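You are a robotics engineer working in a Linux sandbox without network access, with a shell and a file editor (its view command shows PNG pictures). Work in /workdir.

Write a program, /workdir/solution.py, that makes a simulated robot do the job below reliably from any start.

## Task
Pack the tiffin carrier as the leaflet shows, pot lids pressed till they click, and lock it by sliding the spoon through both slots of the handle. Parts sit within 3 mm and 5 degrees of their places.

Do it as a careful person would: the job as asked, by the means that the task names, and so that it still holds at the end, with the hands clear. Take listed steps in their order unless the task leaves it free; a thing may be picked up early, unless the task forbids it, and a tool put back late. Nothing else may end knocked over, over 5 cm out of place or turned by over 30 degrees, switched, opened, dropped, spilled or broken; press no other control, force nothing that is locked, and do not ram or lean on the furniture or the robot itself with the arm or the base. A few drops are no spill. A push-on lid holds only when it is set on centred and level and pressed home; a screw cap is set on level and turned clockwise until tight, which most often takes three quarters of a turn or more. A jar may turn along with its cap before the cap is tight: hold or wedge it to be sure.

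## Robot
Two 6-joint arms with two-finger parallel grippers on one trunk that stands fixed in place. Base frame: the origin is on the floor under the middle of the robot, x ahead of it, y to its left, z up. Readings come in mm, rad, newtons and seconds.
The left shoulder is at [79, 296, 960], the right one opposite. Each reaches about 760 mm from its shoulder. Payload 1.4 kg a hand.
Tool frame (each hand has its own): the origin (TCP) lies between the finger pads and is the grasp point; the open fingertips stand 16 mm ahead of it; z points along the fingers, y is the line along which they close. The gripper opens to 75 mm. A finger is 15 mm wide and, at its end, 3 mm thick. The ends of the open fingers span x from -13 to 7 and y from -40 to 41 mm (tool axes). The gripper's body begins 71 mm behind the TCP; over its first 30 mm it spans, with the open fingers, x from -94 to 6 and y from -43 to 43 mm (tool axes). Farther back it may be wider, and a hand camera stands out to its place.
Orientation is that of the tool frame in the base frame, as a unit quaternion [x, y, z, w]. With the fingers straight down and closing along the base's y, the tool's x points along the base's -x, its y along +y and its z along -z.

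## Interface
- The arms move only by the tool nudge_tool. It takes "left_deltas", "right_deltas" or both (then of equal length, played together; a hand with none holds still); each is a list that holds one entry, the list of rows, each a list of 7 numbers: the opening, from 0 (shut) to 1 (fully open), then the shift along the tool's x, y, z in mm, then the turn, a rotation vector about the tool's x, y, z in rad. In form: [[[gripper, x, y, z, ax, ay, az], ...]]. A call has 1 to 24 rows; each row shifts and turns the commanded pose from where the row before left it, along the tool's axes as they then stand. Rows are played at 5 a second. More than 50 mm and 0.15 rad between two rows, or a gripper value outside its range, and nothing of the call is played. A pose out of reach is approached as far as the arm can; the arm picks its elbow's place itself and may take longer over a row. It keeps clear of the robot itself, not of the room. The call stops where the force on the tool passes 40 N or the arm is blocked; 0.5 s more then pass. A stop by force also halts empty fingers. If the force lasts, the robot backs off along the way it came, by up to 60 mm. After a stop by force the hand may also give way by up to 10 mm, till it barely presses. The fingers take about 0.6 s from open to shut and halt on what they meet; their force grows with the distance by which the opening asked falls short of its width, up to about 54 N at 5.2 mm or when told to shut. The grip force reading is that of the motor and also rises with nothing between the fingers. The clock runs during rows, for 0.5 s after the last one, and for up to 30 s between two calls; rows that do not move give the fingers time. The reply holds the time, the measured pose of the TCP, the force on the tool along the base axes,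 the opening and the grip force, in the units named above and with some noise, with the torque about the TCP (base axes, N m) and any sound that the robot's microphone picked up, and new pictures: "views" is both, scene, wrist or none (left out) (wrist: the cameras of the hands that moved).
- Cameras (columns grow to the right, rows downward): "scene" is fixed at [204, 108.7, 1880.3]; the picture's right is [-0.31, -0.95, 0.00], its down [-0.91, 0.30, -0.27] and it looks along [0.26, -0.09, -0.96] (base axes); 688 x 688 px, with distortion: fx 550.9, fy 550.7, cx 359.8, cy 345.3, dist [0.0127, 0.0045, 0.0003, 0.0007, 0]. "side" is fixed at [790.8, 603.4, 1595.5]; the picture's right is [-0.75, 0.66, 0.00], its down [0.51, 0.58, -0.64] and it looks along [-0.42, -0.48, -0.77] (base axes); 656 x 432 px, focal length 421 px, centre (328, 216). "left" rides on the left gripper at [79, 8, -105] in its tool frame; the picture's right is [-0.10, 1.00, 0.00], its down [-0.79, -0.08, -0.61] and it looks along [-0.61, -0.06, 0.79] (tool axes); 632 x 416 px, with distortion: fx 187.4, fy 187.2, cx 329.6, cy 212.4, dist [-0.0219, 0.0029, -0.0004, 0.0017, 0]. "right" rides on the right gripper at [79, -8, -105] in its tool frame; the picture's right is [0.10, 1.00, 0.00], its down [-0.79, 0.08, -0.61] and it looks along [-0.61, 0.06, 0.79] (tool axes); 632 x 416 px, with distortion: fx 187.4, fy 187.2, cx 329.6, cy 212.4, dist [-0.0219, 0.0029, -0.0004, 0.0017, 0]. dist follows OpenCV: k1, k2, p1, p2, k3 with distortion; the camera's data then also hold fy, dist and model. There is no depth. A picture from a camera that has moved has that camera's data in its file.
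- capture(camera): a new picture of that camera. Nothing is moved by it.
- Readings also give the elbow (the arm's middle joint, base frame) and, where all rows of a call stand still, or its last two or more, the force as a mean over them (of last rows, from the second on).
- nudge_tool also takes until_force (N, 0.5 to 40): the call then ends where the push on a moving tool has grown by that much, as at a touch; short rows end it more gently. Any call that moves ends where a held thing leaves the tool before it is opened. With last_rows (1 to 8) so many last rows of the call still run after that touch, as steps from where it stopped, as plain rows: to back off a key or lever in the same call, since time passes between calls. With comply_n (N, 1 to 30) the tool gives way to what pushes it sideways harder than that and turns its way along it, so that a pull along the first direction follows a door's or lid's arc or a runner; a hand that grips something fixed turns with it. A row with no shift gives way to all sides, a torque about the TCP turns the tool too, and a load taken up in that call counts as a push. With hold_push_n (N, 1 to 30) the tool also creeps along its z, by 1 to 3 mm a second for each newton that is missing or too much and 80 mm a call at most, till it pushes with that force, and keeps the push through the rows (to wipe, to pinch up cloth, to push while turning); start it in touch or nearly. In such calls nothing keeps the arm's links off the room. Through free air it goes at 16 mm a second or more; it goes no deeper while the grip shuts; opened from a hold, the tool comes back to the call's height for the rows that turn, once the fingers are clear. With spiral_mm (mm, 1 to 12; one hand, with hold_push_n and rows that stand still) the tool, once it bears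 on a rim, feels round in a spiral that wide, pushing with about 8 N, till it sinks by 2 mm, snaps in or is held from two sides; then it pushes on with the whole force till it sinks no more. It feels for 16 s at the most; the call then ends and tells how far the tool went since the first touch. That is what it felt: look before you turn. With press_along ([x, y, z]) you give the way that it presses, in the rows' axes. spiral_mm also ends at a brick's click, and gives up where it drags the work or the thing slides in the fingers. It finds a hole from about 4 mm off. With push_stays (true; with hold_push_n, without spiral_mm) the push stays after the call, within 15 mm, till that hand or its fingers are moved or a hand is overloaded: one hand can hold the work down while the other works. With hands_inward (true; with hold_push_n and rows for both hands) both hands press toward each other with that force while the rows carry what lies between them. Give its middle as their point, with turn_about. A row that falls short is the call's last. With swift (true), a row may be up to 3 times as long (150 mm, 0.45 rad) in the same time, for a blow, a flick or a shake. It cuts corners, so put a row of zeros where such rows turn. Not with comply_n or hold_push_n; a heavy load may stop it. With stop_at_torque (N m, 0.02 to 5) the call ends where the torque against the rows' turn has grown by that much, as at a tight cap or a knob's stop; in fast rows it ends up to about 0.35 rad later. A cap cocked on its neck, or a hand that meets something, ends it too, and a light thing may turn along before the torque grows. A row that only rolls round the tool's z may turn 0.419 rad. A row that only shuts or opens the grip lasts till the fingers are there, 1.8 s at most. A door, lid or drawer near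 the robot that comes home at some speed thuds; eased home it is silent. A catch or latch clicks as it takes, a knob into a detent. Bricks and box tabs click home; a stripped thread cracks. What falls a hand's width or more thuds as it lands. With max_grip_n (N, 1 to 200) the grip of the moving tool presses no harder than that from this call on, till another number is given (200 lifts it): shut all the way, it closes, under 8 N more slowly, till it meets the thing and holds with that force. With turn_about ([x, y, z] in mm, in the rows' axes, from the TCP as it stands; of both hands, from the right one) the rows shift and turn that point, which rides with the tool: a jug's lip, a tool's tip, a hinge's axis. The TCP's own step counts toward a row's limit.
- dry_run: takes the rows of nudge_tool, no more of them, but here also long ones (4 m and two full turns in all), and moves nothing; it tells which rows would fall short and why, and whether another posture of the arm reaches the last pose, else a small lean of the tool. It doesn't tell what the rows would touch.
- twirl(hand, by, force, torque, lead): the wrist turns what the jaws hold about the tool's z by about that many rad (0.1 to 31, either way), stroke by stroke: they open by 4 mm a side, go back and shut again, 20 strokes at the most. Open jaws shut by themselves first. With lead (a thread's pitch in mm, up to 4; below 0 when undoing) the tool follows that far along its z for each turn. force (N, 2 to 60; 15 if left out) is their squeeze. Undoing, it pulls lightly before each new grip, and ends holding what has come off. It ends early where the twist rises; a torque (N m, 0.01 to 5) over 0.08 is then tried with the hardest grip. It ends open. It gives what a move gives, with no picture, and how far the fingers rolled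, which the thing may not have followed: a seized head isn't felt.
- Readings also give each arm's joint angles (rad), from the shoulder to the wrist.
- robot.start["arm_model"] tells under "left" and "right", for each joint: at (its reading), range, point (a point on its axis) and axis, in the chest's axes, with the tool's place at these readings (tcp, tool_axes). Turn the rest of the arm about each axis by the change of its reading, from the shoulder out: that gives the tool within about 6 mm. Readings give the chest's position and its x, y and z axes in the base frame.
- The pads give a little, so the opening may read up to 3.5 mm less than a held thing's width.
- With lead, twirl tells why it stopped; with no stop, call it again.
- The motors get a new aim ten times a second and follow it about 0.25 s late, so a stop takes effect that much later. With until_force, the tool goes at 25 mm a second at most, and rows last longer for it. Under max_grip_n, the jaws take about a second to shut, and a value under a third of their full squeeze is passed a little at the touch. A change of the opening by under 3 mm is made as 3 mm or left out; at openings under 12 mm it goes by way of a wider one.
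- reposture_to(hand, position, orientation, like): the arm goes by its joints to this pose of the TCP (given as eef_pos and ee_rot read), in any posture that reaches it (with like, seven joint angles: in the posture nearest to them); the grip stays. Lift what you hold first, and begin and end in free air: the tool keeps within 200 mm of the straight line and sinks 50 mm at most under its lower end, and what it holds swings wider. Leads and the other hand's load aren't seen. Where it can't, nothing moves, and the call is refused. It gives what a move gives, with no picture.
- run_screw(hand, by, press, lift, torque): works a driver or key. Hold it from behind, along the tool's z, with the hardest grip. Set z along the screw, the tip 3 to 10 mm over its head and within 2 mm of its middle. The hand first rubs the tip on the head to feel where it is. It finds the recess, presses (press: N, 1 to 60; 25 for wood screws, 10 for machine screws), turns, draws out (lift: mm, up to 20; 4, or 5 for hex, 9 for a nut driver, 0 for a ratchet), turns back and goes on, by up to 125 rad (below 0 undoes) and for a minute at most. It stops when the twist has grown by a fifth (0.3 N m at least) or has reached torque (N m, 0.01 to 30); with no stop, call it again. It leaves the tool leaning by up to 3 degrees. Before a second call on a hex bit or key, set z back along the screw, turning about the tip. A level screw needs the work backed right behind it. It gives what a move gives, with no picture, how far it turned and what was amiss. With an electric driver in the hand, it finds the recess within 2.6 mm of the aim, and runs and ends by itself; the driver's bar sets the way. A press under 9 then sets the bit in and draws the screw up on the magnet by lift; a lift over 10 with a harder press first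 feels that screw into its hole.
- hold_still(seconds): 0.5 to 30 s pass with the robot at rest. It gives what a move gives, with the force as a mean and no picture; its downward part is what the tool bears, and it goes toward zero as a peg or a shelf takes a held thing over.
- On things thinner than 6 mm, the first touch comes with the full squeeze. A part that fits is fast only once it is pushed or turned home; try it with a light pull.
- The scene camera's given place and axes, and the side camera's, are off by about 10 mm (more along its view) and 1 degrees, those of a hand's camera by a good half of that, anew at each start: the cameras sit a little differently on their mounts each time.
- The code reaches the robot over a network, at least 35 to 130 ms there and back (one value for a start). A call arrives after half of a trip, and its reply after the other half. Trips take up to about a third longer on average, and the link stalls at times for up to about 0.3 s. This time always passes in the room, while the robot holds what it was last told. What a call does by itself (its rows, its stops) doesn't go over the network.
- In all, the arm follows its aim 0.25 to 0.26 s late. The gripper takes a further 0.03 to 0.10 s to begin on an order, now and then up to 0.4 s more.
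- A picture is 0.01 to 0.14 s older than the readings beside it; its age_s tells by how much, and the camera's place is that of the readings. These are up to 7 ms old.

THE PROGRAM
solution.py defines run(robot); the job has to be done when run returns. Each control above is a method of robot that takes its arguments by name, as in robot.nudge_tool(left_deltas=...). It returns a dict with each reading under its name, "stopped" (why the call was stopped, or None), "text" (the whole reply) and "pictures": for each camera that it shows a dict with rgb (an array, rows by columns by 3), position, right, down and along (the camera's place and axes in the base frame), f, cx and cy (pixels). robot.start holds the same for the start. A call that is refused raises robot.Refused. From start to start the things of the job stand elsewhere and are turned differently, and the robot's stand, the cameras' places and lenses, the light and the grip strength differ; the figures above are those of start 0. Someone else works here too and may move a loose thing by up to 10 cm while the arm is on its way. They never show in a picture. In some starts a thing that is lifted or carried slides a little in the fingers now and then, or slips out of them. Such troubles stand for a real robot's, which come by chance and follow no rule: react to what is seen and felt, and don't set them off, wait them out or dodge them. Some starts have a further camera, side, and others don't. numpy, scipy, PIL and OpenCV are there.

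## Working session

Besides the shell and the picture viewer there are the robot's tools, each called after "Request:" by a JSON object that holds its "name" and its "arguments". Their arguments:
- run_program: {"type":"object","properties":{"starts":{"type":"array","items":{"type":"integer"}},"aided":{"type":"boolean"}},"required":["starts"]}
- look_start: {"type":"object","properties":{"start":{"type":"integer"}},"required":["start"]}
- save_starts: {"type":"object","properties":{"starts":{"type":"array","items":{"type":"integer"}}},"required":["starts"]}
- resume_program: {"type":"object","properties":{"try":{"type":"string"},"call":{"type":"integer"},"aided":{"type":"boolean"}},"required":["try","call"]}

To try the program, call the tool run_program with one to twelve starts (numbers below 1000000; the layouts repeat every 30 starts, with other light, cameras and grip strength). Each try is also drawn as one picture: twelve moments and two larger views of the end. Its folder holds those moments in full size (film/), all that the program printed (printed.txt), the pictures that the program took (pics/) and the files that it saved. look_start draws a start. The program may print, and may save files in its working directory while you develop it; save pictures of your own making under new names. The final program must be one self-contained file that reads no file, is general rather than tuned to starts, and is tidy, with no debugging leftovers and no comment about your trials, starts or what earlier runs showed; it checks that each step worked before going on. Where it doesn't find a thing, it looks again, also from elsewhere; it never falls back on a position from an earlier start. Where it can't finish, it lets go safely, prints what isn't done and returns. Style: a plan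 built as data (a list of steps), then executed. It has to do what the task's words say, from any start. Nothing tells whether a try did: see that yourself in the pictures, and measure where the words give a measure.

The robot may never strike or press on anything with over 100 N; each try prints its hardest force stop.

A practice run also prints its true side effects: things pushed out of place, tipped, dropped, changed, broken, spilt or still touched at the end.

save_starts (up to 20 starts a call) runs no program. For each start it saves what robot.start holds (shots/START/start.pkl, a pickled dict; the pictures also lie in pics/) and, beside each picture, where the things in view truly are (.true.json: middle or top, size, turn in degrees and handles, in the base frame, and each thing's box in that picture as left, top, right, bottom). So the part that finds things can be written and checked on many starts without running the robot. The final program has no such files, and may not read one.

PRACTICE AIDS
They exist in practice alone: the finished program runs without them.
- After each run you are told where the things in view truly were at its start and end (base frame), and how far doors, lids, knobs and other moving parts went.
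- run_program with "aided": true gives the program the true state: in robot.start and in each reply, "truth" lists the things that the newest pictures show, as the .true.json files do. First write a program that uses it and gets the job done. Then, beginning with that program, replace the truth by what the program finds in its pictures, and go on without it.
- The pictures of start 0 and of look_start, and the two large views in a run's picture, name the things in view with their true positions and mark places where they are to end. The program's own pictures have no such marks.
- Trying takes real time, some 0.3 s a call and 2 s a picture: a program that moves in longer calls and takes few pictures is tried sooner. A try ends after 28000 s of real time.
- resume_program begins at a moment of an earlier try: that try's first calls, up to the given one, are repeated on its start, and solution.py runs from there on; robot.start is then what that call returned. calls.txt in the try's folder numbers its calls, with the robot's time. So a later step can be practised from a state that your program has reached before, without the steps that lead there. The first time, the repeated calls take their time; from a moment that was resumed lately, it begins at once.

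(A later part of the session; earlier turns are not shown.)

```bash
cd /workdir && cat src/s3*.py src/s4*.py src/s5*.py
```

```text
# ---------------------------------------------------------------- pictures

# Ranges of log(red / green), log(green / blue) and log(brightness / the picture's median).
COLOURS = {
    "blue": ((-2.0, -0.08), (-2.0, -0.04), (-1.0, 2.0)),
    "green": ((-2.0, 0.05), (0.2, 3.0), (-2.0, 0.5)),
    "red": ((0.45, 3.0), (-0.3, 0.65), (-1.5, 0.5)),
    "yellow": ((0.0, 0.5), (0.8, 4.0), (-1.5, 2.0)),
    "chutney": ((0.42, 1.0), (0.12, 0.7), (0.05, 2.0)),
    "orange": ((-0.08, 0.5), (0.33, 1.4), (0.15, 2.0)),
    "white": ((-0.14, 0.17), (-0.12, 0.22), (0.1, 2.0)),
    "steel": ((-0.14, 0.17), (-0.12, 0.22), (-0.6, 2.0)),
    "black": ((-0.15, 0.24), (-0.15, 0.26), (-4.0, 0.2)),
}
DIRECTIONS = 8


def blurred(image, sigma):
    return cv2.GaussianBlur(image, (0, 0), sigma)


def direction_of(normals):
    return np.round(np.arctan2(normals[..., 1], normals[..., 0]) * DIRECTIONS / np.pi).astype(int) % DIRECTIONS


def edge_maps(tone):
    """For each direction of the normal, a map of how clearly an edge runs through each pixel."""
    dx, dy = (cv2.Sobel(tone, cv2.CV_32F, *order, scale=1 / 8) for order in ((1, 0), (0, 1)))
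    xx, yy, xy = (np.einsum("ijc,ijc->ij", a, b) for a, b in ((dx, dx), (dy, dy), (dx, dy)))
    power = np.hypot(xx - yy, 2 * xy)
    angle = 0.5 * np.arctan2(2 * xy, xx - yy)
    rows, columns = np.indices(power.shape, np.float32)
    clear = power / (power + 25)
    for step in -1, 1:
        clear *= power >= cv2.remap(power, columns + step * np.cos(angle), rows + step * np.sin(angle), cv2.INTER_LINEAR)
    return np.array([clear * np.maximum(2.5 * np.cos(2 * (angle - k * np.pi / DIRECTIONS)) - 1.5, 0)
                     for k in range(DIRECTIONS)], np.float32)


def spread_out(maps, sigma):
    """Edge maps that reach about sigma pixels, and in which mere clutter counts for nothing."""
    return np.array([(blurred(m, sigma) - blurred(m, 3 * sigma)) * 3.7 * sigma for m in maps])


class Picture:
    """One camera's picture with its lens. `pose` is where the camera is taken to be."""

    def __init__(self, data):
        rgb = np.asarray(data["rgb"])[..., :3].astype(np.float32)
        self.height, self.width = rgb.shape[:2]
        self.focal = np.array([data["f"], data.get("fy", data["f"])], float)
        self.centre = np.array([data["cx"], data["cy"]], float) - 0.5
        self.dist = np.array(data.get("dist", np.zeros(5)), float)
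        u, _, v = np.linalg.svd(np.array([data["right"], data["down"], data["along"]], float).T)
        self.pose = pose(data["position"], u @ v)
        self.tone = blurred(np.sqrt((rgb + 12) * 160), 0.6)
        red, green, blue = np.moveaxis(np.log(blurred(rgb, 0.7) + 6), 2, 0)
        bright = np.maximum(red, np.maximum(green, blue))
        self.hues = np.dstack([red - green, green - blue, bright - np.median(bright)])
        self.free = np.ones(rgb.shape[:2], np.float32)
        self.maps = {}

    def project(self, points):
        """Pixels of points in the world."""
        local = (points - self.pose[:3, 3]) @ self.pose[:3, :3]
        depth = np.maximum(local[..., 2], 1e-3)
        x, y = local[..., 0] / depth, local[..., 1] / depth
        k1, k2, p1, p2, k3 = self.dist
        r = np.minimum(x * x + y * y, 6.0)
        scale = 1 + r * (k1 + r * (k2 + r * k3))
        return np.stack([x * scale + 2 * p1 * x * y + p2 * (r + 2 * x * x),
                         y * scale + 2 * p2 * x * y + p1 * (r + 2 * y * y)], -1) * self.focal + self.centre

    def flow(self, points):
        """How the pixels of points move under a small twist of the points, as (point, 2, 6)."""
        pixels = self.project(points)
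        slopes = np.stack([(self.project(points + 0.01 * axis) - pixels) * 100 for axis in (X, Y, Z)], -1)
        return np.concatenate([slopes, np.cross(points[:, None], slopes)], -1)

    def sample(self, image, pixels):
        flat = np.clip(pixels.reshape(-1, 2), -99, 9999).astype(np.float32)
        padded = np.resize(flat, (len(flat) // 256 + 1, 256, 2))
        values = cv2.remap(image, padded, None, cv2.INTER_LINEAR, borderMode=cv2.BORDER_REPLICATE)
        return values.reshape((-1,) + image.shape[2:])[:len(flat)].reshape(pixels.shape[:-1] + image.shape[2:])

    def block_out(self, hulls):
        """Marks the picture's border and what convex bodies cover as showing nothing else."""
        covered = np.pad(np.zeros((self.height - 2, self.width - 2), np.uint8), 1, constant_values=1)
        for corners in hulls:
            cv2.fillConvexPoly(covered, cv2.convexHull(np.round(self.project(corners)).astype(np.int32)), 1)
        self.free = 1 - cv2.dilate(covered, np.ones((5, 5))).astype(np.float32)

    def shows(self, points):
        return self.sample(self.free, self.project(points)) > 0.5

    def likeness(self, colour, pixels):
        """How well the picture has that colour at the pixels, from 0 to 1."""
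        low, high = np.array(COLOURS[colour], np.float32).T
        hues = self.sample(self.hues, pixels)
        return np.clip(0.5 + np.minimum(hues - low, high - hues).min(-1) / 0.16, 0, 1)

    def edge_score(self, pixels, normals, sigma):
        """How near the pixels lie to edges that have these normals."""
        if sigma not in self.maps:
            if None not in self.maps:
                self.maps[None] = edge_maps(self.tone)
            self.maps[sigma] = spread_out(self.maps[None], sigma)
        columns = np.clip(np.round(pixels[..., 0]).astype(int), 0, self.width - 1)
        rows = np.clip(np.round(pixels[..., 1]).astype(int), 0, self.height - 1)
        return self.maps[sigma][direction_of(normals), rows, columns]

    def edges_across(self, pixels, normals, reach):
        """Offsets of the edges that cross each normal within reach, and how clear each is (0 to 1)."""
        steps = np.arange(-reach - 1.0, reach + 1.01, 0.5)
        along = normals[:, ::-1] * [1, -1]
        grid = (pixels[:, None, None] + steps[None, :, None, None] * normals[:, None, None]
                + np.array([-1.7, 0, 1.7])[None, None, :, None] * along[:, None, None])
        tone = self.sample(self.tone, grid)
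        slope = tone[:, 2:] - tone[:, :-2]
        size = np.linalg.norm(slope[:, :, 0] + slope[:, :, 1] + slope[:, :, 2], axis=-1) / 3
        clear = np.maximum(size - 0.4 * np.linalg.norm(slope[:, :, 0] - slope[:, :, 2], axis=-1), 0)[:, 1:-1]
        before, at, after = size[:, :-2], size[:, 1:-1], size[:, 2:]
        peak = (at > before) & (at >= after)
        offsets = steps[2:-2] + peak * 0.25 * (after - before) / np.maximum(2 * at - before - after, 1e-6)
        return offsets, peak * clear ** 2 / (clear ** 2 + 25) * (0.5 + 0.5 * clear / (clear + 15))


# ---------------------------------------------------------------- the arms' kinematics

class Linkage:
    """Closed-form kinematics of an arm: a turning base, three links in one plane and a two-axis wrist."""

    def __init__(self, model, chest):
        joints = np.linalg.norm(model["axis"], axis=1) > 0.5
        points, axes = np.array(model["point"])[joints] + chest, unit(np.array(model["axis"])[joints])
        tool = pose(np.array(model["tcp"]) + chest, Rotation.from_matrix(np.array(model["tool_axes"]).T).as_matrix())
        centre = points[5] + axes[5] * ((points[4] - points[5]) @ axes[5])
        self.wrist = carry(inverse(tool), centre)
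        self.base = np.r_[points[0, :2], points[1, 2]]
        self.lengths = np.linalg.norm(np.diff([self.base, *points[1:4], centre], axis=0), axis=1)
        angles, _, own_axes = self.posture(tool)
        signs = np.sign(dot(axes, own_axes))
        travel = (np.array(model["range"]) - np.array(model["at"])[:, None])[joints]
        self.limits = np.sort(angles[:, None] + signs[:, None] * travel, axis=1)

    def posture(self, tool):
        """Angles, points and axes of the six joints for a pose of the tool, or for a stack of poses."""
        offset, upper, fore, last = self.lengths
        centre, x, z = carry(tool, self.wrist), tool[..., :3, 0], tool[..., :3, 2]
        out = unit((centre - self.base) * [1, 1, 0])
        side = np.cross(Z, out)
        link = unit(z - side * dot(z, side)[..., None])
        bend_axis = np.cross(link, side)
        shoulder, wrist = self.base + offset * out, centre - last * link
        reach, rise = dot(wrist - shoulder, out), (wrist - shoulder)[..., 2]
        span = np.hypot(reach, rise)
        first = np.arctan2(rise, reach) + np.arccos(np.clip((upper ** 2 + span ** 2 - fore ** 2) / (2 * upper * span), -1, 1))
        second = np.arctan2(rise - upper * np.sin(first), reach - upper * np.cos(first))
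        third = np.arctan2(dot(link, out), -link[..., 2]) - np.pi / 2
        elbow = shoulder + upper * (np.cos(first)[..., None] * out + np.sin(first)[..., None] * Z)
        angles = [np.arctan2(out[..., 1], out[..., 0]), -first, first - second, second - third,
                  np.arcsin(np.clip(dot(z, side), -1, 1)), np.arctan2(dot(np.cross(x, bend_axis), z), -dot(x, bend_axis))]
        return (np.stack(angles, -1), np.stack([self.base + 0 * out, shoulder, elbow, wrist, centre, centre], -2),
                np.stack([Z + 0 * out, side, side, side, bend_axis, z], -2))

    def room(self, tool):
        """How many degrees a pose leaves to the nearest limit; negative where it can't be reached."""
        angles, points, _ = self.posture(tool)
        spare = np.degrees(np.minimum(angles - self.limits[:, 0], self.limits[:, 1] - angles))
        span = np.linalg.norm(points[..., 3, :] - points[..., 1, :], axis=-1)
        stretch = (self.lengths[1] + self.lengths[2] - span - 4) / 2
        fold = (np.linalg.norm((points[..., 3, :] - self.base)[..., :2], axis=-1) - 130) / 2
        return np.minimum(np.minimum(spare[..., [0, 1, 3, 5]].min(-1), spare[..., 4] - 12), np.minimum(stretch, fold))

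    def balls(self, tools):
        """Points with radii that cover the wrist's motors and the forearm, for a stack of poses."""
        _, points, axes = self.posture(tools)
        elbow, wrist, centre = points[:, 2], points[:, 3], points[:, 4]
        balls = [(centre + 40 * axes[:, 4], 38), (centre + 62 * axes[:, 4], 38), (wrist, 48)]
        balls += [(wrist + part * (elbow - wrist), 40) for part in (0.15, 0.3, 0.45, 0.6)]
        return np.stack([np.c_[place, np.full(len(place), radius)] for place, radius in balls], 1)

    # How far the arm may differ from its readings: base shift and tilt, joint zeros, sag, link lengths.
    ERROR_SIZES = np.r_[20, 20, 8, 0.003, 0.003, 0.025, 0.015, 0.02, 0.04, 0.03, 0.03, 0.012, 0.012, 0.04, 0.04, 2, 2]

    def error_modes(self, tool):
        """What each kind of error does to the wrist's centre, as small motions in the tool's axes."""
        _, points, axes = self.posture(tool)
        weight = carry(tool, self.wrist + 60 * Z)[..., None, :]
        sags = axes * dot(axes, np.cross(weight - points, -Z))[..., None] / 300
        none, links = 0 * axes, unit(np.diff(points[..., 1:4, :], axis=-2))
        turns = np.concatenate([none[..., :3, :], none[..., :2, :] + [X, Y], axes, sags[..., 1:5, :], 0 * links], -2)
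        shifts = np.cross(turns, points[..., 5:, :] - points[..., [0] * 5 + [0, 1, 2, 3, 4, 5, 1, 2, 3, 4, 0, 0], :])
        shifts[..., :3, :], shifts[..., -2:, :] = np.eye(3), links
        return np.swapaxes(np.concatenate([shifts @ tool[..., :3, :3], turns @ tool[..., :3, :3]], -1), -1, -2)


# ---------------------------------------------------------------- where things truly are

def doubt(across, up, tilt, yaw):
    """Standard deviations of a pose, from mm and degrees."""
    return np.r_[across, across, up, np.radians([tilt, tilt, yaw])]


class Belief:
    """The joint uncertainty of all estimated poses (a Kalman filter's covariance)."""

    def __init__(self):
        self.covariance = np.zeros((0, 0))
        self.nodes = []

    def enter(self, node, sizes):
        start = len(self.covariance)
        self.covariance = np.pad(self.covariance, (0, len(sizes)))
        self.nodes.append(node)
        node.slot = slice(start, start + len(sizes))
        self.loosen(node, sizes)

    def loosen(self, node, sizes, keep=1.0):
        """Keeps that share of a node's error and adds a fresh one."""
        self.covariance[node.slot] *= keep
        self.covariance[:, node.slot] *= keep
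        self.covariance[node.slot, node.slot] += np.diag(np.square(sizes))

    def correct(self, change):
        for node in self.nodes:
            node.correct(change[node.slot])

    def jacobian(self, node):
        """How a node twists in the world with each of the estimated numbers."""
        result = np.zeros((6, len(self.covariance)))
        while node is not None:
            result[:, node.slot] = node.twists()
            node = node.parent
        return result


class Node:
    """A frame whose pose in its parent is estimated."""

    def __init__(self, belief, parent, local, sizes):
        self.parent, self.local = parent, local
        belief.enter(self, sizes)

    @property
    def pose(self):
        return self.local if self.parent is None else self.parent.pose @ self.local

    def twists(self):
        return adjoint(self.pose)

    def correct(self, change):
        self.local = self.local @ from_vector(change)

    def rides_on(self, other):
        return self is other or (self.parent is not None and self.parent.rides_on(other))


class Flange(Node):
    """Where an arm's tool stands, going by its reading and by the errors learned of that arm."""

    def __init__(self, belief, linkage, reading):
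        self.linkage, self.errors = linkage, np.zeros(len(linkage.ERROR_SIZES))
        super().__init__(belief, None, reading, linkage.ERROR_SIZES)
        self.read(reading)

    def read(self, reading):
        self.reading, self.modes = reading, self.linkage.error_modes(reading)
        self.correct(0)

    def offset(self, modes):
        centre = pose(self.linkage.wrist)
        return centre @ from_vector(modes @ self.errors) @ inverse(centre)

    def correct(self, change):
        self.errors = self.errors + change
        self.local = self.reading @ self.offset(self.modes)

    def twists(self):
        return adjoint(self.reading @ pose(self.linkage.wrist)) @ self.modes

    def reading_for(self, target):
        """The reading at which the tool truly stands at the target."""
        reading = target @ inverse(self.offset(self.modes))
        for _ in range(2):
            reading = target @ inverse(self.offset(self.linkage.error_modes(reading)))
        return reading


class Body(Node):
    """A node with a shape. After a look, `seen` is the length of its edges in view, `support` how well they fit."""

    def __init__(self, belief, name, shape, parent=None):
        super().__init__(belief, parent, np.eye(4), np.zeros(6))
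        self.shape, self.seen, self.support, self.colour = shape, 0.0, 0.0, None
        self.belief, self.name = belief, name

    def loosen(self, sizes, keep=1.0):
        self.belief.loosen(self, sizes * self.shape.shown, keep)

    def settle(self, parent, frame, sizes):
        """Takes the body to be at that pose in the world, and to ride on the parent from now on."""
        self.parent, self.local = parent, frame if parent is None else inverse(parent.pose) @ frame
        self.loosen(sizes, keep=0)

    def shows_well(self):
        return self.seen > 40 and self.support > 0.28 and (self.colour is None or self.colour > 0.35)

    def solids(self):
        frame = self.pose
        return [solid.placed(frame) for solid in self.shape.solids]


class Sighting:
    """Brings the belief into line with the edges in one picture."""

    EDGE_WEIGHT = 0.35
    LEAST_SUPPORT = 0.22

    def __init__(self, belief, picture, camera, bodies, fingers=None):
        self.belief, self.picture, self.camera = belief, picture, camera
        self.bodies, self.fingers = bodies + [fingers] * (fingers is not None), fingers
        self.change = np.zeros(len(belief.covariance))
        self.random = np.random.default_rng(0)
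        self.edges = {}

    def apply(self, change):
        self.belief.correct(change)
        self.change += change
        self.picture.pose = self.camera.pose

    def pick_edges(self):
        """Keeps, of each body, the edge points that the camera can see."""
        self.picture.pose = self.camera.pose
        eye = self.picture.pose[:3, 3]
        solids = [solid for body in self.bodies for solid in body.solids()]
        outlines = [body.shape.outline(carry(inverse(body.pose), eye)) for body in self.bodies]
        owner = np.concatenate([np.full(len(points), k) for k, (points, _) in enumerate(outlines)])
        points = np.concatenate([carry(body.pose, points) for body, (points, _) in zip(self.bodies, outlines)])
        shown = self.picture.shows(points) | np.array([body is self.fingers for body in self.bodies])[owner]
        shown[shown] = ~hidden_by(solids, eye, points[shown])
        self.edges = {body: (points[shown[owner == k]], spans[shown[owner == k]])
                      for k, (body, (points, spans)) in enumerate(zip(self.bodies, outlines))
                      if shown[owner == k].sum() >= 6}
        return solids

    def linearise(self, body):
        """Pixels, normals and weights of a body's edge points, their flow, and the twist that drives it."""
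        points, spans = self.edges[body]
        frame = body.pose
        points = carry(frame, points)
        flow = self.picture.flow(points)
        tangents = np.einsum("nij,nj->ni", flow[..., :3], spans @ frame[:3, :3].T)
        weights = np.minimum(np.linalg.norm(tangents, axis=1) / 3, 1)
        twist = self.belief.jacobian(body) - self.belief.jacobian(self.camera)
        return self.picture.project(points), unit(tangents[:, ::-1] * [1, -1]), weights, flow, twist

    def search(self, bodies, covariance):
        """Tries many poses of the bodies within their doubt and moves to the best. Returns the doubt left."""
        parts = [self.linearise(body) for body in bodies if body in self.edges]
        if not parts:
            return covariance
        pixels, normals, weights = (np.concatenate([part[k] for part in parts]) for k in range(3))
        slopes = np.concatenate([flow @ twist for *_, flow, twist in parts])
        chosen = np.searchsorted(np.cumsum(weights), np.linspace(0.01, 0.999, 300) * weights.sum())
        pixels, normals, slopes = pixels[chosen], normals[chosen], slopes[chosen]
        flat = slopes.reshape(2 * len(chosen), -1)
        values, vectors = np.linalg.eigh(covariance)
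        root = vectors * np.sqrt(np.maximum(values, 0))
        _, sizes, ways = np.linalg.svd(flat @ root, full_matrices=False)
        modes, sizes = root @ ways[:6].T, sizes[:6] / np.sqrt(len(chosen)) + 1e-6
        if sizes[0] < 0.7:
            return covariance
        moves, best, width = (flat @ modes).T, np.zeros((1, 6)), np.full(6, 1.4)
        for sigma in [s for s in (8, 4, 2) if s < sizes[0]] + [1, 1]:
            tries = best[self.random.integers(len(best), size=1500)] + self.random.normal(size=(1500, 6)) * width
            tries[:len(best)], tries[-1] = best, 0
            scores = self.picture.edge_score(pixels + (tries @ moves).reshape(len(tries), -1, 2), normals, sigma)
            merit = scores.mean(1) - dot(tries, tries) * 0.15 / (weights.sum() + 10)
            best, width = tries[np.argsort(-merit)[:20]], np.minimum(0.7, 0.5 * sigma / sizes)
        self.apply(modes @ best[0])
        return covariance - (modes * (sizes ** 2 / (sizes ** 2 + 0.1))) @ modes.T

    def refine(self, bodies, sigmas):
        """Draws the bodies' edges to the nearest ones in the picture. Returns the covariance after that."""
        prior = posterior = self.belief.covariance
        bodies = [body for body in bodies if body in self.edges]
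        for sigma in sigmas if bodies else ():
            information, pull = np.zeros_like(prior), np.zeros(len(prior))
            for body in bodies:
                pixels, normals, weights, flow, twist = self.linearise(body)
                offsets, clear = self.picture.edges_across(pixels, normals, int(2.5 * sigma + 1))
                near = clear * np.exp(-0.5 * (offsets / sigma) ** 2)
                total = near.sum(1)
                trust = weights * np.minimum(total, 1) * total / (total + 0.15)
                body.seen, body.support = 3 * weights.sum(), trust.sum() / weights.sum()
                slopes = np.einsum("ni,nij->nj", normals, flow)
                trusted = slopes.T * trust * self.EDGE_WEIGHT
                information += twist.T @ (trusted @ slopes) @ twist
                pull += twist.T @ (trusted @ (dot(near, offsets) / np.maximum(total, 1e-9)))
            posterior = np.linalg.solve(np.eye(len(prior)) + prior @ information, prior)
            self.apply(posterior @ (pull + information @ self.change) - self.change)
        return (posterior + posterior.T) / 2

    def judge_colours(self, solids):
        for body in self.bodies:
            spots = carry(body.pose, body.shape.spots)
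            spots = spots[self.picture.shows(spots) & ~hidden_by(solids, self.picture.pose[:3, 3], spots)]
            enough = len(spots) >= 3 and body.shape.colour != "steel"
            body.colour = self.picture.likeness(body.shape.colour, self.picture.project(spots)).mean() if enough else None

    def run(self, groups):
        """Each group of bodies is first searched for as one. Bodies that don't fit are left as they were."""
        for body in self.bodies:
            body.seen = body.support = 0.0
        left = self.belief.covariance
        self.pick_edges()
        for group in groups:
            left = self.search(group, left)
        self.pick_edges()
        for body in sorted(self.edges, key=lambda body: -len(self.edges[body][0])):
            left = self.search([body], left)
        self.refine(self.bodies, (1.3, 1.0))
        solids = self.pick_edges()
        self.refine(self.bodies, (0.9, 0.7, 0.7))
        self.judge_colours(solids)
        fitting = [body for body in self.edges if body.support > self.LEAST_SUPPORT]
        if fitting:
            self.belief.covariance = self.refine(fitting, (0.7, 0.7, 0.7))
        else:
            self.apply(-self.change.copy())
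```

```bash
cd /workdir && cat src/s6*.py src/s7*.py src/s8*.py
```

```text
# ---------------------------------------------------------------- finding things on the table

class Search:
    """Scores a shape at every place and heading on a patch of the table, in several pictures at once."""

    CELL, LEVEL, BORDER = 3.0, 4.0, 75
    TANGENTS = np.r_[[turn(Z, k * 180 / DIRECTIONS)[:3, 0] for k in range(DIRECTIONS)], [Z]]

    def __init__(self, pictures, low, high, height):
        margin = self.BORDER * self.CELL
        xs, ys = (np.arange(low[k] - margin, high[k] + margin, self.CELL) for k in (0, 1))
        self.cells = np.stack(np.meshgrid(xs, ys, [height], indexing="ij"), -1)[:, :, 0].astype(np.float32)
        self.places = self.window(self.cells, (0, 0))
        self.pictures, self.views, self.layers, self.found = pictures, {}, {}, {}

    def window(self, image, offset):
        i, j = self.BORDER + np.clip(np.round(np.asarray(offset[:2]) / self.CELL).astype(int), -self.BORDER, self.BORDER)
        return image[i:i + image.shape[0] - 2 * self.BORDER, j:j + image.shape[1] - 2 * self.BORDER]

    def view(self, picture, level):
        """The cells' pixels at a height, their slopes along x, y and z, and how well the picture shows them."""
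        if (picture, level) not in self.views:
            pixels, above = (picture.project(self.cells + (level * self.LEVEL + z) * Z).astype(np.float32) for z in (0, 1))
            slopes = np.stack([*np.gradient(pixels, self.CELL, axis=(0, 1)), above - pixels], -1)
            area = np.abs(slopes[..., 0, 0] * slopes[..., 1, 1] - slopes[..., 0, 1] * slopes[..., 1, 0])
            self.views[picture, level] = pixels, slopes, picture.sample(picture.free, pixels) * np.minimum(4 * area, 1)
        return self.views[picture, level]

    def layer(self, level, sought):
        """How clearly a colour, or an edge along one of TANGENTS, shows at a height over each cell."""
        if (level, sought) not in self.layers:
            total = count = 0
            for picture in self.pictures:
                pixels, slopes, shown = self.view(picture, level)
                if sought in COLOURS:
                    value = picture.likeness(sought, pixels)
                else:
                    tangents = sum(slopes[..., k] * float(part) for k, part in enumerate(self.TANGENTS[sought]) if part)
                    value = picture.edge_score(pixels, tangents[..., ::-1] * np.float32([1, -1]), 1.5)
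                total, count = total + value * shown, count + shown
            self.layers[level, sought] = total / (count + 1)
        return self.layers[level, sought]

    def scores(self, shape):
        """For each place, the best score among the poses in which the shape may rest, and which pose has it."""
        eye = np.array([1, 2, 3000.0])
        points, spans = shape.outline(eye)
        shown = np.flatnonzero(~hidden_by(shape.solids, eye, points))
        shown = shown[np.linspace(0, len(shown) - 1, min(len(shown), 90)).astype(int)]
        best, which = np.full(self.places.shape[:2], -9.0), np.zeros(self.places.shape[:2], int)
        for k, rest in enumerate(shape.rests):
            ways = np.abs(unit(spans[shown]) @ rest[:3, :3].T @ self.TANGENTS.T)
            marks = [(point, way.argmax(), 1 / len(shown)) for point, way in zip(carry(rest, points[shown]), ways)
                     if way.max() > 0.92]
            for spots, weight in (shape.spots, 0.5), (shape.around, -0.4):
                marks += [(spot, shape.colour, weight / len(spots)) for spot in carry(rest, spots)]
            score = sum(self.window(self.layer(round(point[2] / self.LEVEL), sought), point) * np.float32(weight)
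                        for point, sought, weight in marks)
            which[score > best], best = k, np.maximum(score, best)
        return best, which

    def best(self, shape, is_free):
        """The likeliest pose of a shape among the places that are free, or None."""
        if shape not in self.found:
            self.found[shape] = self.scores(shape)
        scores, which = self.found[shape]
        order = np.argsort(-scores, axis=None)[:5000]
        places = self.places.reshape(-1, 3)[order].astype(float)
        free = is_free(places)
        return moved(shape.rests[which.flat[order[free.argmax()]]], places[free.argmax()]) if free.any() else None


# ---------------------------------------------------------------- the arms

class Setback(Exception):
    """A step did not go as planned. `lost` are the things that are not where they were taken to be."""

    def __init__(self, reason, lost=()):
        super().__init__(reason)
        self.lost = list(lost)


class Arm:
    """Moves one hand to true poses, making up for the arm's known errors and for its friction."""

    WIDEST = 75.0
    PLAY = doubt(0.6, 0.6, 0.15, 0.15)
    MOUNT = np.r_[3.3, 3.3, 8, np.radians([0.37] * 3)]

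    def __init__(self, robot, belief, side):
        start = robot.start
        self.robot, self.belief, self.side, self.sign = robot, belief, side, 1 if side == "left" else -1
        self.linkage = Linkage(start["arm_model"][side], np.array(start["chest position"]))
        self.command, self.bias = self.reading_in(start), np.zeros(6)
        self.flange = Flange(belief, self.linkage, self.command)
        self.hand = Node(belief, self.flange, np.eye(4), self.PLAY)
        mount = inverse(self.command) @ Picture(start["pictures"][side]).pose
        self.camera = Node(belief, self.hand, mount, self.MOUNT)
        self.fingers = Body(belief, "fingers", None, self.hand)
        self.gap = self.opening = start[side + "_finger_gap"]
        self.force, self.load, self.sounds = np.zeros(3), None, []

    @property
    def pose(self):
        return self.hand.pose

    def reading_in(self, reply):
        return pose(reply[self.side + "_eef_pos"], Rotation.from_quat(reply[self.side + "_ee_rot"]).as_matrix())

    def read(self, reply):
        reading = self.reading_in(reply)
        distance, angle = apart(self.flange.reading, reading)
        keep = np.exp(-distance / 150 - angle / 30)
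        self.hand.local = from_vector(keep * to_vector(self.hand.local))
        self.belief.loosen(self.hand, self.PLAY * np.sqrt(1 - keep ** 2), keep)
        self.flange.read(reading)
        self.gap = reply[self.side + "_finger_gap"]
        self.force = np.array(reply[self.side + "_wrist_force"], float)
        if reply.get("heard"):
            self.sounds.append(str(reply["heard"]))

    def room(self, targets):
        """How many degrees true poses of the tool leave to the arm's limits."""
        return self.linkage.room(targets @ inverse(self.flange.offset(self.linkage.error_modes(targets))))

    def aim(self, target):
        """The command that brings the tool to a true pose."""
        reading = self.flange.reading_for(target @ inverse(self.hand.local))
        return moved(reading, self.bias[:3]) @ from_vector(np.r_[0, 0, 0, self.bias[3:]])

    def miss(self, target):
        """What the tool lacks to a true pose: a shift in the world's axes and a turn in its own."""
        return np.r_[target[:3, 3] - self.pose[:3, 3], to_vector(inverse(self.pose) @ target)[3:]]

    def play(self, commands, **options):
        """Runs through commanded poses. A stop by the robot is a setback."""
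        for first in range(0, len(commands), 24):
            poses = [self.command, *commands[first:first + 24]]
            rows = [[self.opening / self.WIDEST, *to_vector(inverse(a) @ b).tolist()] for a, b in zip(poses, poses[1:])]
            reply = self.robot.nudge_tool(**{self.side + "_deltas": [rows]}, **options)
            self.command = poses[-1]
            self.read(reply)
            short = [key for key in reply if "out of reach" in key]
            if reply["stopped"] or short:
                self.command, self.bias = self.flange.reading, np.zeros(6)
                raise Setback(f"the {self.side} arm was stopped: {reply['stopped'] or short[0]}")

    def go(self, corners):
        """Moves through free air along straight lines, with a rest at each corner."""
        commands, start, step = [], self.pose, 32 if self.load else 45
        for corner in corners:
            for target in between(start, corner, step, step / 5.6):
                previous = commands[-1] if commands else self.command
                commands += list(between(previous, self.aim(target), 49, 8.4))
            commands, start = commands + commands[-1:], corner
        self.play(commands[:-1])
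        self.bias += 0.5 * self.miss(corners[-1])

    def is_at(self, target, tolerance, way):
        """Whether the fingers and their load are at a pose; a miss along the way counts half."""
        points = np.r_[ring(25, 0), carry(self.load.local, self.load.shape.points[::8])] if self.load else ring(25, 0)
        misses = carry(target, points) - carry(self.pose, points)
        return np.sqrt(np.mean(dot(misses, misses) - 0.75 * (misses @ way) ** 2)) < tolerance

    def is_blocked(self, way):
        return (self.command - self.flange.reading)[:3, 3] @ way > 4 and -self.force @ way > 7

    def creep(self, target, tolerance, leg=50):
        """Moves straight to a pose and corrects what friction leaves. Tells whether it came within 3 mm."""
        way = unit(self.miss(target)[:3]) * (np.linalg.norm(self.miss(target)[:3]) > 3)
        points, bias = list(between(self.pose, target, leg, 20)), self.bias.copy()
        for k, point in enumerate(points + [target] * 3):
            self.play(between(self.command, self.aim(point), 14, 4))
            if self.is_blocked(way):
                short, self.bias = self.miss(target)[:3] @ way, bias
                self.play(between(self.command, self.aim(self.pose), 14, 4))
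                return short < 3
            self.bias += 0.7 * self.miss(point)
            if k >= len(points) - 1 and self.is_at(target, tolerance, way):
                break
        return self.miss(target)[:3] @ way < 3

    def press_down(self):
        """Presses a little harder each time till something clicks, and eases off. Tells whether it clicked."""
        def clicked():
            return any(word in sound for sound in self.sounds for word in ("snap", "click"))

        start = self.command
        for depth in np.arange(6, 20, 2.5):
            if clicked() or self.force[2] > 25:
                break
            self.play([moved(start, -depth * Z)])
        self.play([moved(start, -2 * Z)])
        return clicked()

    def set_gap(self, opening, force=200):
        self.opening = float(opening)
        self.play([self.command] * (1 if opening else 2), max_grip_n=force)

    def hulls(self):
        """The convex pieces of the gripper that its camera sees."""
        pieces = [cuts[k:k + 2].reshape(-1, 3) for cuts in finger_cuts(self.gap) for k in range(len(cuts) - 1)]
        return [carry(self.pose, corners) for corners in pieces + [PALM, MOTOR]]

    def viewpoint(self, place, farthest):
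        """A pose above all things from which the camera sees a place on the table."""
        way = (place - self.linkage.base)[:2]
        distance = np.clip(np.linalg.norm(way) - 80, 220, farthest)
        heading = np.degrees(np.arctan2(way[1], way[0]))
        return pose((*(self.linkage.base[:2] + distance * unit(way)), TABLE_HEIGHT + 250)) @ pointing(heading, distance / 10 - 20)

    def parking(self):
        return self.viewpoint(self.linkage.base + [80, 200 * self.sign, 0], 220)


# ---------------------------------------------------------------- the table and what stands on it

TABLE_HEIGHT = 759.0
WITHIN_REACH = (200, -660), (780, 660)

# The things, in the order in which they are sought, and how many there are of each.
THINGS = [("leaflet", leaflet_shape(), 1), ("pot lid", pot_lid_shape(), 3), ("spoon", spoon_shape(), 1),
          ("carrier lid", lid_shape(), 1), ("red tin", tin_shape("red"), 1), ("green tin", tin_shape("green"), 1),
          ("yellow tin", tin_shape("yellow"), 1), ("frame", frame_shape(), 1),
          ("pot", pot_shape(), 3), ("white laddoo", laddoo_shape("white"), 2), ("roll", roll_shape(), 3),
          ("orange laddoo", laddoo_shape("orange"), 2), ("handle", handle_shape(), 1), ("divider", divider_shape(), 1)]


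class World:
    """All that the program knows of the things, the hands and the cameras."""

    def __init__(self, robot):
        self.robot, self.belief = robot, Belief()
        self.arms = [Arm(robot, self.belief, side) for side in ("left", "right")]
        self.bodies = [Body(self.belief, name, shape) for name, shape, count in THINGS for _ in range(count)]
        self.scene = Node(self.belief, None, Picture(robot.start["pictures"]["scene"]).pose,
                          np.r_[10, 10, 20, np.radians([1, 1, 1])])

    def __getitem__(self, name):
        return next(body for body in self.bodies if body.name == name)

    def solids(self, without=None):
        return [solid for body in self.bodies if not body.rides_on(without) for solid in body.solids()]

    def fit(self, body):
        """How well the last picture showed a body, with what rides on it, where it is taken to be."""
        riders = [other for other in self.bodies if other.rides_on(body)]
        if body.colour is not None and body.colour < 0.2:
            return 0.0
        return sum(other.seen * other.support for other in riders) / max(sum(other.seen for other in riders), 40)

    def take_picture(self, arm=None):
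        name = arm.side if arm else "scene"
        picture = Picture(self.robot.capture(camera=name)["pictures"][name])
        picture.pose = (arm.camera if arm else self.scene).pose
        picture.block_out(arm.hulls() if arm else [])
        return picture

    def sight(self, picture, arm=None):
        """Corrects all estimates by a picture of an arm's camera, or of the scene camera."""
        if arm is None:
            return Sighting(self.belief, picture, self.scene, self.bodies).run([self.bodies])
        arm.fingers.shape = gripper_shape(arm.gap, arm.sign)
        standing = [body for body in self.bodies if body is not arm.load]
        return Sighting(self.belief, picture, arm.camera, self.bodies, arm.fingers).run([[arm.fingers], standing])

    def look(self, arm):
        picture = self.take_picture(arm)
        self.sight(picture, arm)
        return picture

    def locate(self, sought, pictures):
        """Puts things where the pictures show them best on the table, clear of all the others."""
        search = Search(pictures, *WITHIN_REACH, TABLE_HEIGHT)
        known = [body for body in self.bodies if body not in sought and body.parent is None]

        def is_free(places):
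            solids = [solid for other in self.bodies if any(map(other.rides_on, known)) for solid in other.solids()]
            raised = places + 10 * Z
            free = np.any([p.shows(raised) & ~hidden_by(solids, p.pose[:3, 3], raised) for p in pictures], axis=0)
            for other in known:
                local = carry(inverse(other.pose), places)
                free &= np.hypot(local[:, 0], local[:, 1]) > other.shape.radius + body.shape.radius
                free &= (local[:, 0] < 100) | (other.name != "leaflet")
            return free

        for body in sorted(sought, key=self.bodies.index):
            frame = search.best(body.shape, is_free)
            if frame is None:
                raise Setback(f"the {body.name} is nowhere to be seen", sought)
            body.settle(None, frame, doubt(4, 0.3, 0.3, 4) if tilt_of(frame) < 1 else doubt(4, 4, 6, 0))
            known.append(body)

    def tell_tins_apart(self, tins, pictures):
        """The tins differ in the colour of their bands."""
        solids = self.solids()

        def votes(colour, tin):
            spots = carry(tin.pose, TIN_BAND)
            return sum(picture.likeness(colour, picture.project(spots))
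                       @ (picture.shows(spots) & ~hidden_by(solids, picture.pose[:3, 3], spots)) for picture in pictures)

        order = max(permutations(tins), key=lambda order: sum(votes(a.name.split()[0], b) for a, b in zip(tins, order)))
        for tin, frame in zip(tins, [tin.pose for tin in order]):
            tin.local = frame

    def find_heading(self, body, pictures):
        """Turns a nearly round body to where its lugs, rings or straps show best."""
        def fit(frame, picture):
            eye = carry(inverse(frame), picture.pose[:3, 3])
            points, spans = body.shape.outline(eye)
            shown = picture.shows(carry(frame, points)) & ~hidden_by(body.shape.solids, eye, points)
            pixels, ahead = (picture.project(carry(frame, p[shown])) for p in (points, points + spans))
            tangents = ahead - pixels
            return picture.edge_score(pixels, tangents[:, ::-1] * [1, -1], 1) @ np.minimum(np.linalg.norm(tangents, axis=1), 4)

        turns = headings(3, 360 / len(body.shape.turns))
        best = max(turns, key=lambda way: sum(fit(body.pose @ way, picture) for picture in pictures))
        if abs(yaw_of(best)) > 4:
            body.settle(body.parent, body.pose @ best, doubt(2, 0.3, 0.3, 2))
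        return abs(yaw_of(best))

    def glance(self, arm, place, farthest):
        """A parked hand goes out to look at a place, and comes back."""
        arm.go([arm.viewpoint(place, farthest)])
        picture = self.look(arm)
        arm.go([arm.parking()])
        return picture

    def survey(self, sought):
        """With the arms parked, finds things in the scene's picture and has the hands' cameras bear that out."""
        pictures, doubtful = [self.take_picture()], sought
        for farthest in 300, 470, 400, 470, 350:
            self.locate(doubtful, pictures)
            self.sight(pictures[0])
            for arm in self.arms:
                own = [body.pose[:3, 3] for body in doubtful if arm.sign * body.pose[1, 3] >= 0]
                if own:
                    pictures.append(self.glance(arm, np.mean(own, 0) if farthest == 300 else own[0], farthest))
                    doubtful = [body for body in doubtful if not body.shows_well()]
            if not doubtful:
                break
        self.tell_tins_apart([body for body in sought if body.name.endswith("tin")], pictures)
        for body in sought:
            if body.name.endswith(("tin", "frame")):
                self.find_heading(body, pictures)
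        if doubtful:
            raise Setback(f"the {doubtful[0].name} is nowhere to be seen", doubtful)


# ---------------------------------------------------------------- planning

AMPLE = 25.0


def clearance(arm, tools, gap, solids, load=None):
    """For a stack of the tool's poses, how far the arm and its load stay from solids and from the table."""
    own = gripper_balls(gap) if load is None else np.r_[gripper_balls(gap), load]
    wrist = arm.linkage.balls(tools)
    points = np.concatenate([carry(tools, own[:, :3]), wrist[..., :3]], 1).reshape(-1, 3).astype(np.float32)
    radii = np.tile(np.r_[own[:, 3], wrist[0, :, 3]], len(tools)).astype(np.float32)
    x, y, z = np.ascontiguousarray(points.T)
    least = np.minimum(2 * (z - radii - TABLE_HEIGHT) + 2, AMPLE)
    lowest = (z - radii).min()
    for solid in solids:
        centre, half = solid.bounds
        if centre[2] + half[2] + AMPLE < lowest:
            continue
        near = np.flatnonzero(np.abs(y - np.float32(centre[1])) - radii < half[1] + AMPLE)
        for column, k in (z, 2), (x, 0):
            near = near[np.abs(column[near] - centre[k]) - radii[near] < half[k] + AMPLE]
        if len(near):
            least[near] = np.minimum(least[near], solid.distance(points[near]) - radii[near])
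    return least.reshape(len(tools), -1).min(1)


def drawn_back(tools, distance):
    """The tool, moved up as steeply as it can while its pads slide along what lies between them."""
    across = tools[..., :3, 1]
    return moved(tools, distance * unit(Z - across * across[..., 2:]))


def strain(arm, paths, gap, solids, wanted):
    """How near each path, a row of the tool's poses, comes to the arm's limits and to obstacles."""
    flat = paths.reshape((-1,) + paths.shape[-3:])
    room = np.full(len(flat), -1.0)
    likely = np.flatnonzero(arm.linkage.room(flat[:, 0]) > -25)
    room[likely] = arm.room(flat[likely]).min(1)
    cost, reached = np.full(len(flat), np.inf), np.flatnonzero(room > 1.5)
    if len(reached):
        clear = clearance(arm, flat[reached].reshape(-1, 4, 4), gap, solids).reshape(len(reached), -1).min(1)
        cost[reached] = 10 * np.exp(-room[reached] / 4) + 10 * np.exp(-np.maximum(clear, -4) / wanted)
    return cost.reshape(paths.shape[:-3])


def waypoints(start, goal, count, level):
    """Poses through which a way may lead: some beside each end, and more between the two."""
    random, nodes = np.random.default_rng(count), [start, goal]
    for end in start, goal:
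        backward = unit(-end[:3, 2] * [1, 1, 0] + 0.3 * end[:3, 0] * [1, 1, 0])
        nodes += [moved(end, way * far + Z * up)
                  for way, far in ((X, 0), *product((-X, backward), (50, 110, 180))) for up in (0, 40, 100)][1:]
    for end in [start, goal] * count:
        place = start[:3, 3] + random.random() * (goal - start)[:3, 3] + random.uniform((-180, -60, 0), (20, 60, 130))
        axes = turn(Z, random.uniform(-100, 100)) @ end if level else pointing(*random.uniform((-60, 10), (60, 40)))
        nodes.append(pose(place, axes[:3, :3]))
        step = random.random() * random.uniform((-170, -80, -10, -50), (20, 80, 90, 50))
        nodes.append(pose(end[:3, 3] + step[:3], (turn(Z, step[3]) @ end)[:3, :3]))
    return np.array(nodes)


def cheapest_legs(costs):
    """The cost and the legs of the cheapest path from node 0 to node 1."""
    total, previous = dijkstra(costs, indices=0, return_predecessors=True)
    legs = [(previous[1], 1)]
    while legs[0][0] > 0:
        legs.insert(0, (previous[legs[0][0]], legs[0][0]))
    return total[1], legs


def route(arm, goal, solids):
    """The corners of a clear way to a goal, each with the least clearance on the way to it. A load stays level.

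    Legs are checked only as the cheapest path comes to use them; those that pass where one was blocked are tried later.
    """
    load = arm.load and np.concatenate([solid.placed(arm.load.local).balls() for solid in arm.load.shape.solids])
    for count in 25, 60, 100:
        nodes = waypoints(arm.pose, goal, count, level=arm.load is not None)
        clear = clearance(arm, nodes, arm.gap, solids, load)
        least = min(4, clear[0] - 1, clear[1] - 1)
        nodes = nodes[(np.arange(len(nodes)) < 2) | (clear > least + 3) & (arm.room(nodes) > 3)]
        spans = nodes[None, :, :3, 3] - nodes[:, None, :3, 3]
        cosine = (np.einsum("aij,bij->ab", nodes[:, :3, :3], nodes[:, :3, :3]) - 1) / 2
        costs = np.linalg.norm(spans, axis=-1) + 60 * np.arccos(np.clip(cosine, -1, 1)) + 50
        suspect, margins, best, lowest = np.zeros_like(costs), np.full_like(costs, np.nan), None, np.inf
        for turn_number in range(8 * count):
            total, legs = cheapest_legs(costs + suspect * np.isnan(margins))
            if total >= 0.97 * lowest or best and turn_number > 80:
                break
            for a, b in [leg for leg in legs[::-1] if np.isnan(margins[leg])]:
                steps = between(nodes[a], nodes[b], 12, 4)
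                room = arm.room(steps)
                clear = clearance(arm, steps, arm.gap, solids, load) if room.min() > 0.5 else room - 99
                margins[a, b] = clear.min()
                costs[a, b] += 150 * np.exp(-clear / 5).sum() if clear.min() > least else np.inf
                if clear.min() < 12:
                    spot = steps[clear.argmin(), :3, 3] - nodes[:, None, :3, 3]
                    along = np.clip(dot(spot, spans) / (dot(spans, spans) + 1), 0, 1)
                    suspect += 40 * (np.linalg.norm(along[..., None] * spans - spot, axis=-1) < 35)
                if clear.min() <= least:
                    break
            if sum(costs[leg] for leg in legs) < lowest:
                best, lowest = [(nodes[b], margins[a, b]) for a, b in legs], sum(costs[leg] for leg in legs)
        if best:
            return best
    raise Setback(f"the {arm.side} arm finds no clear way")
```

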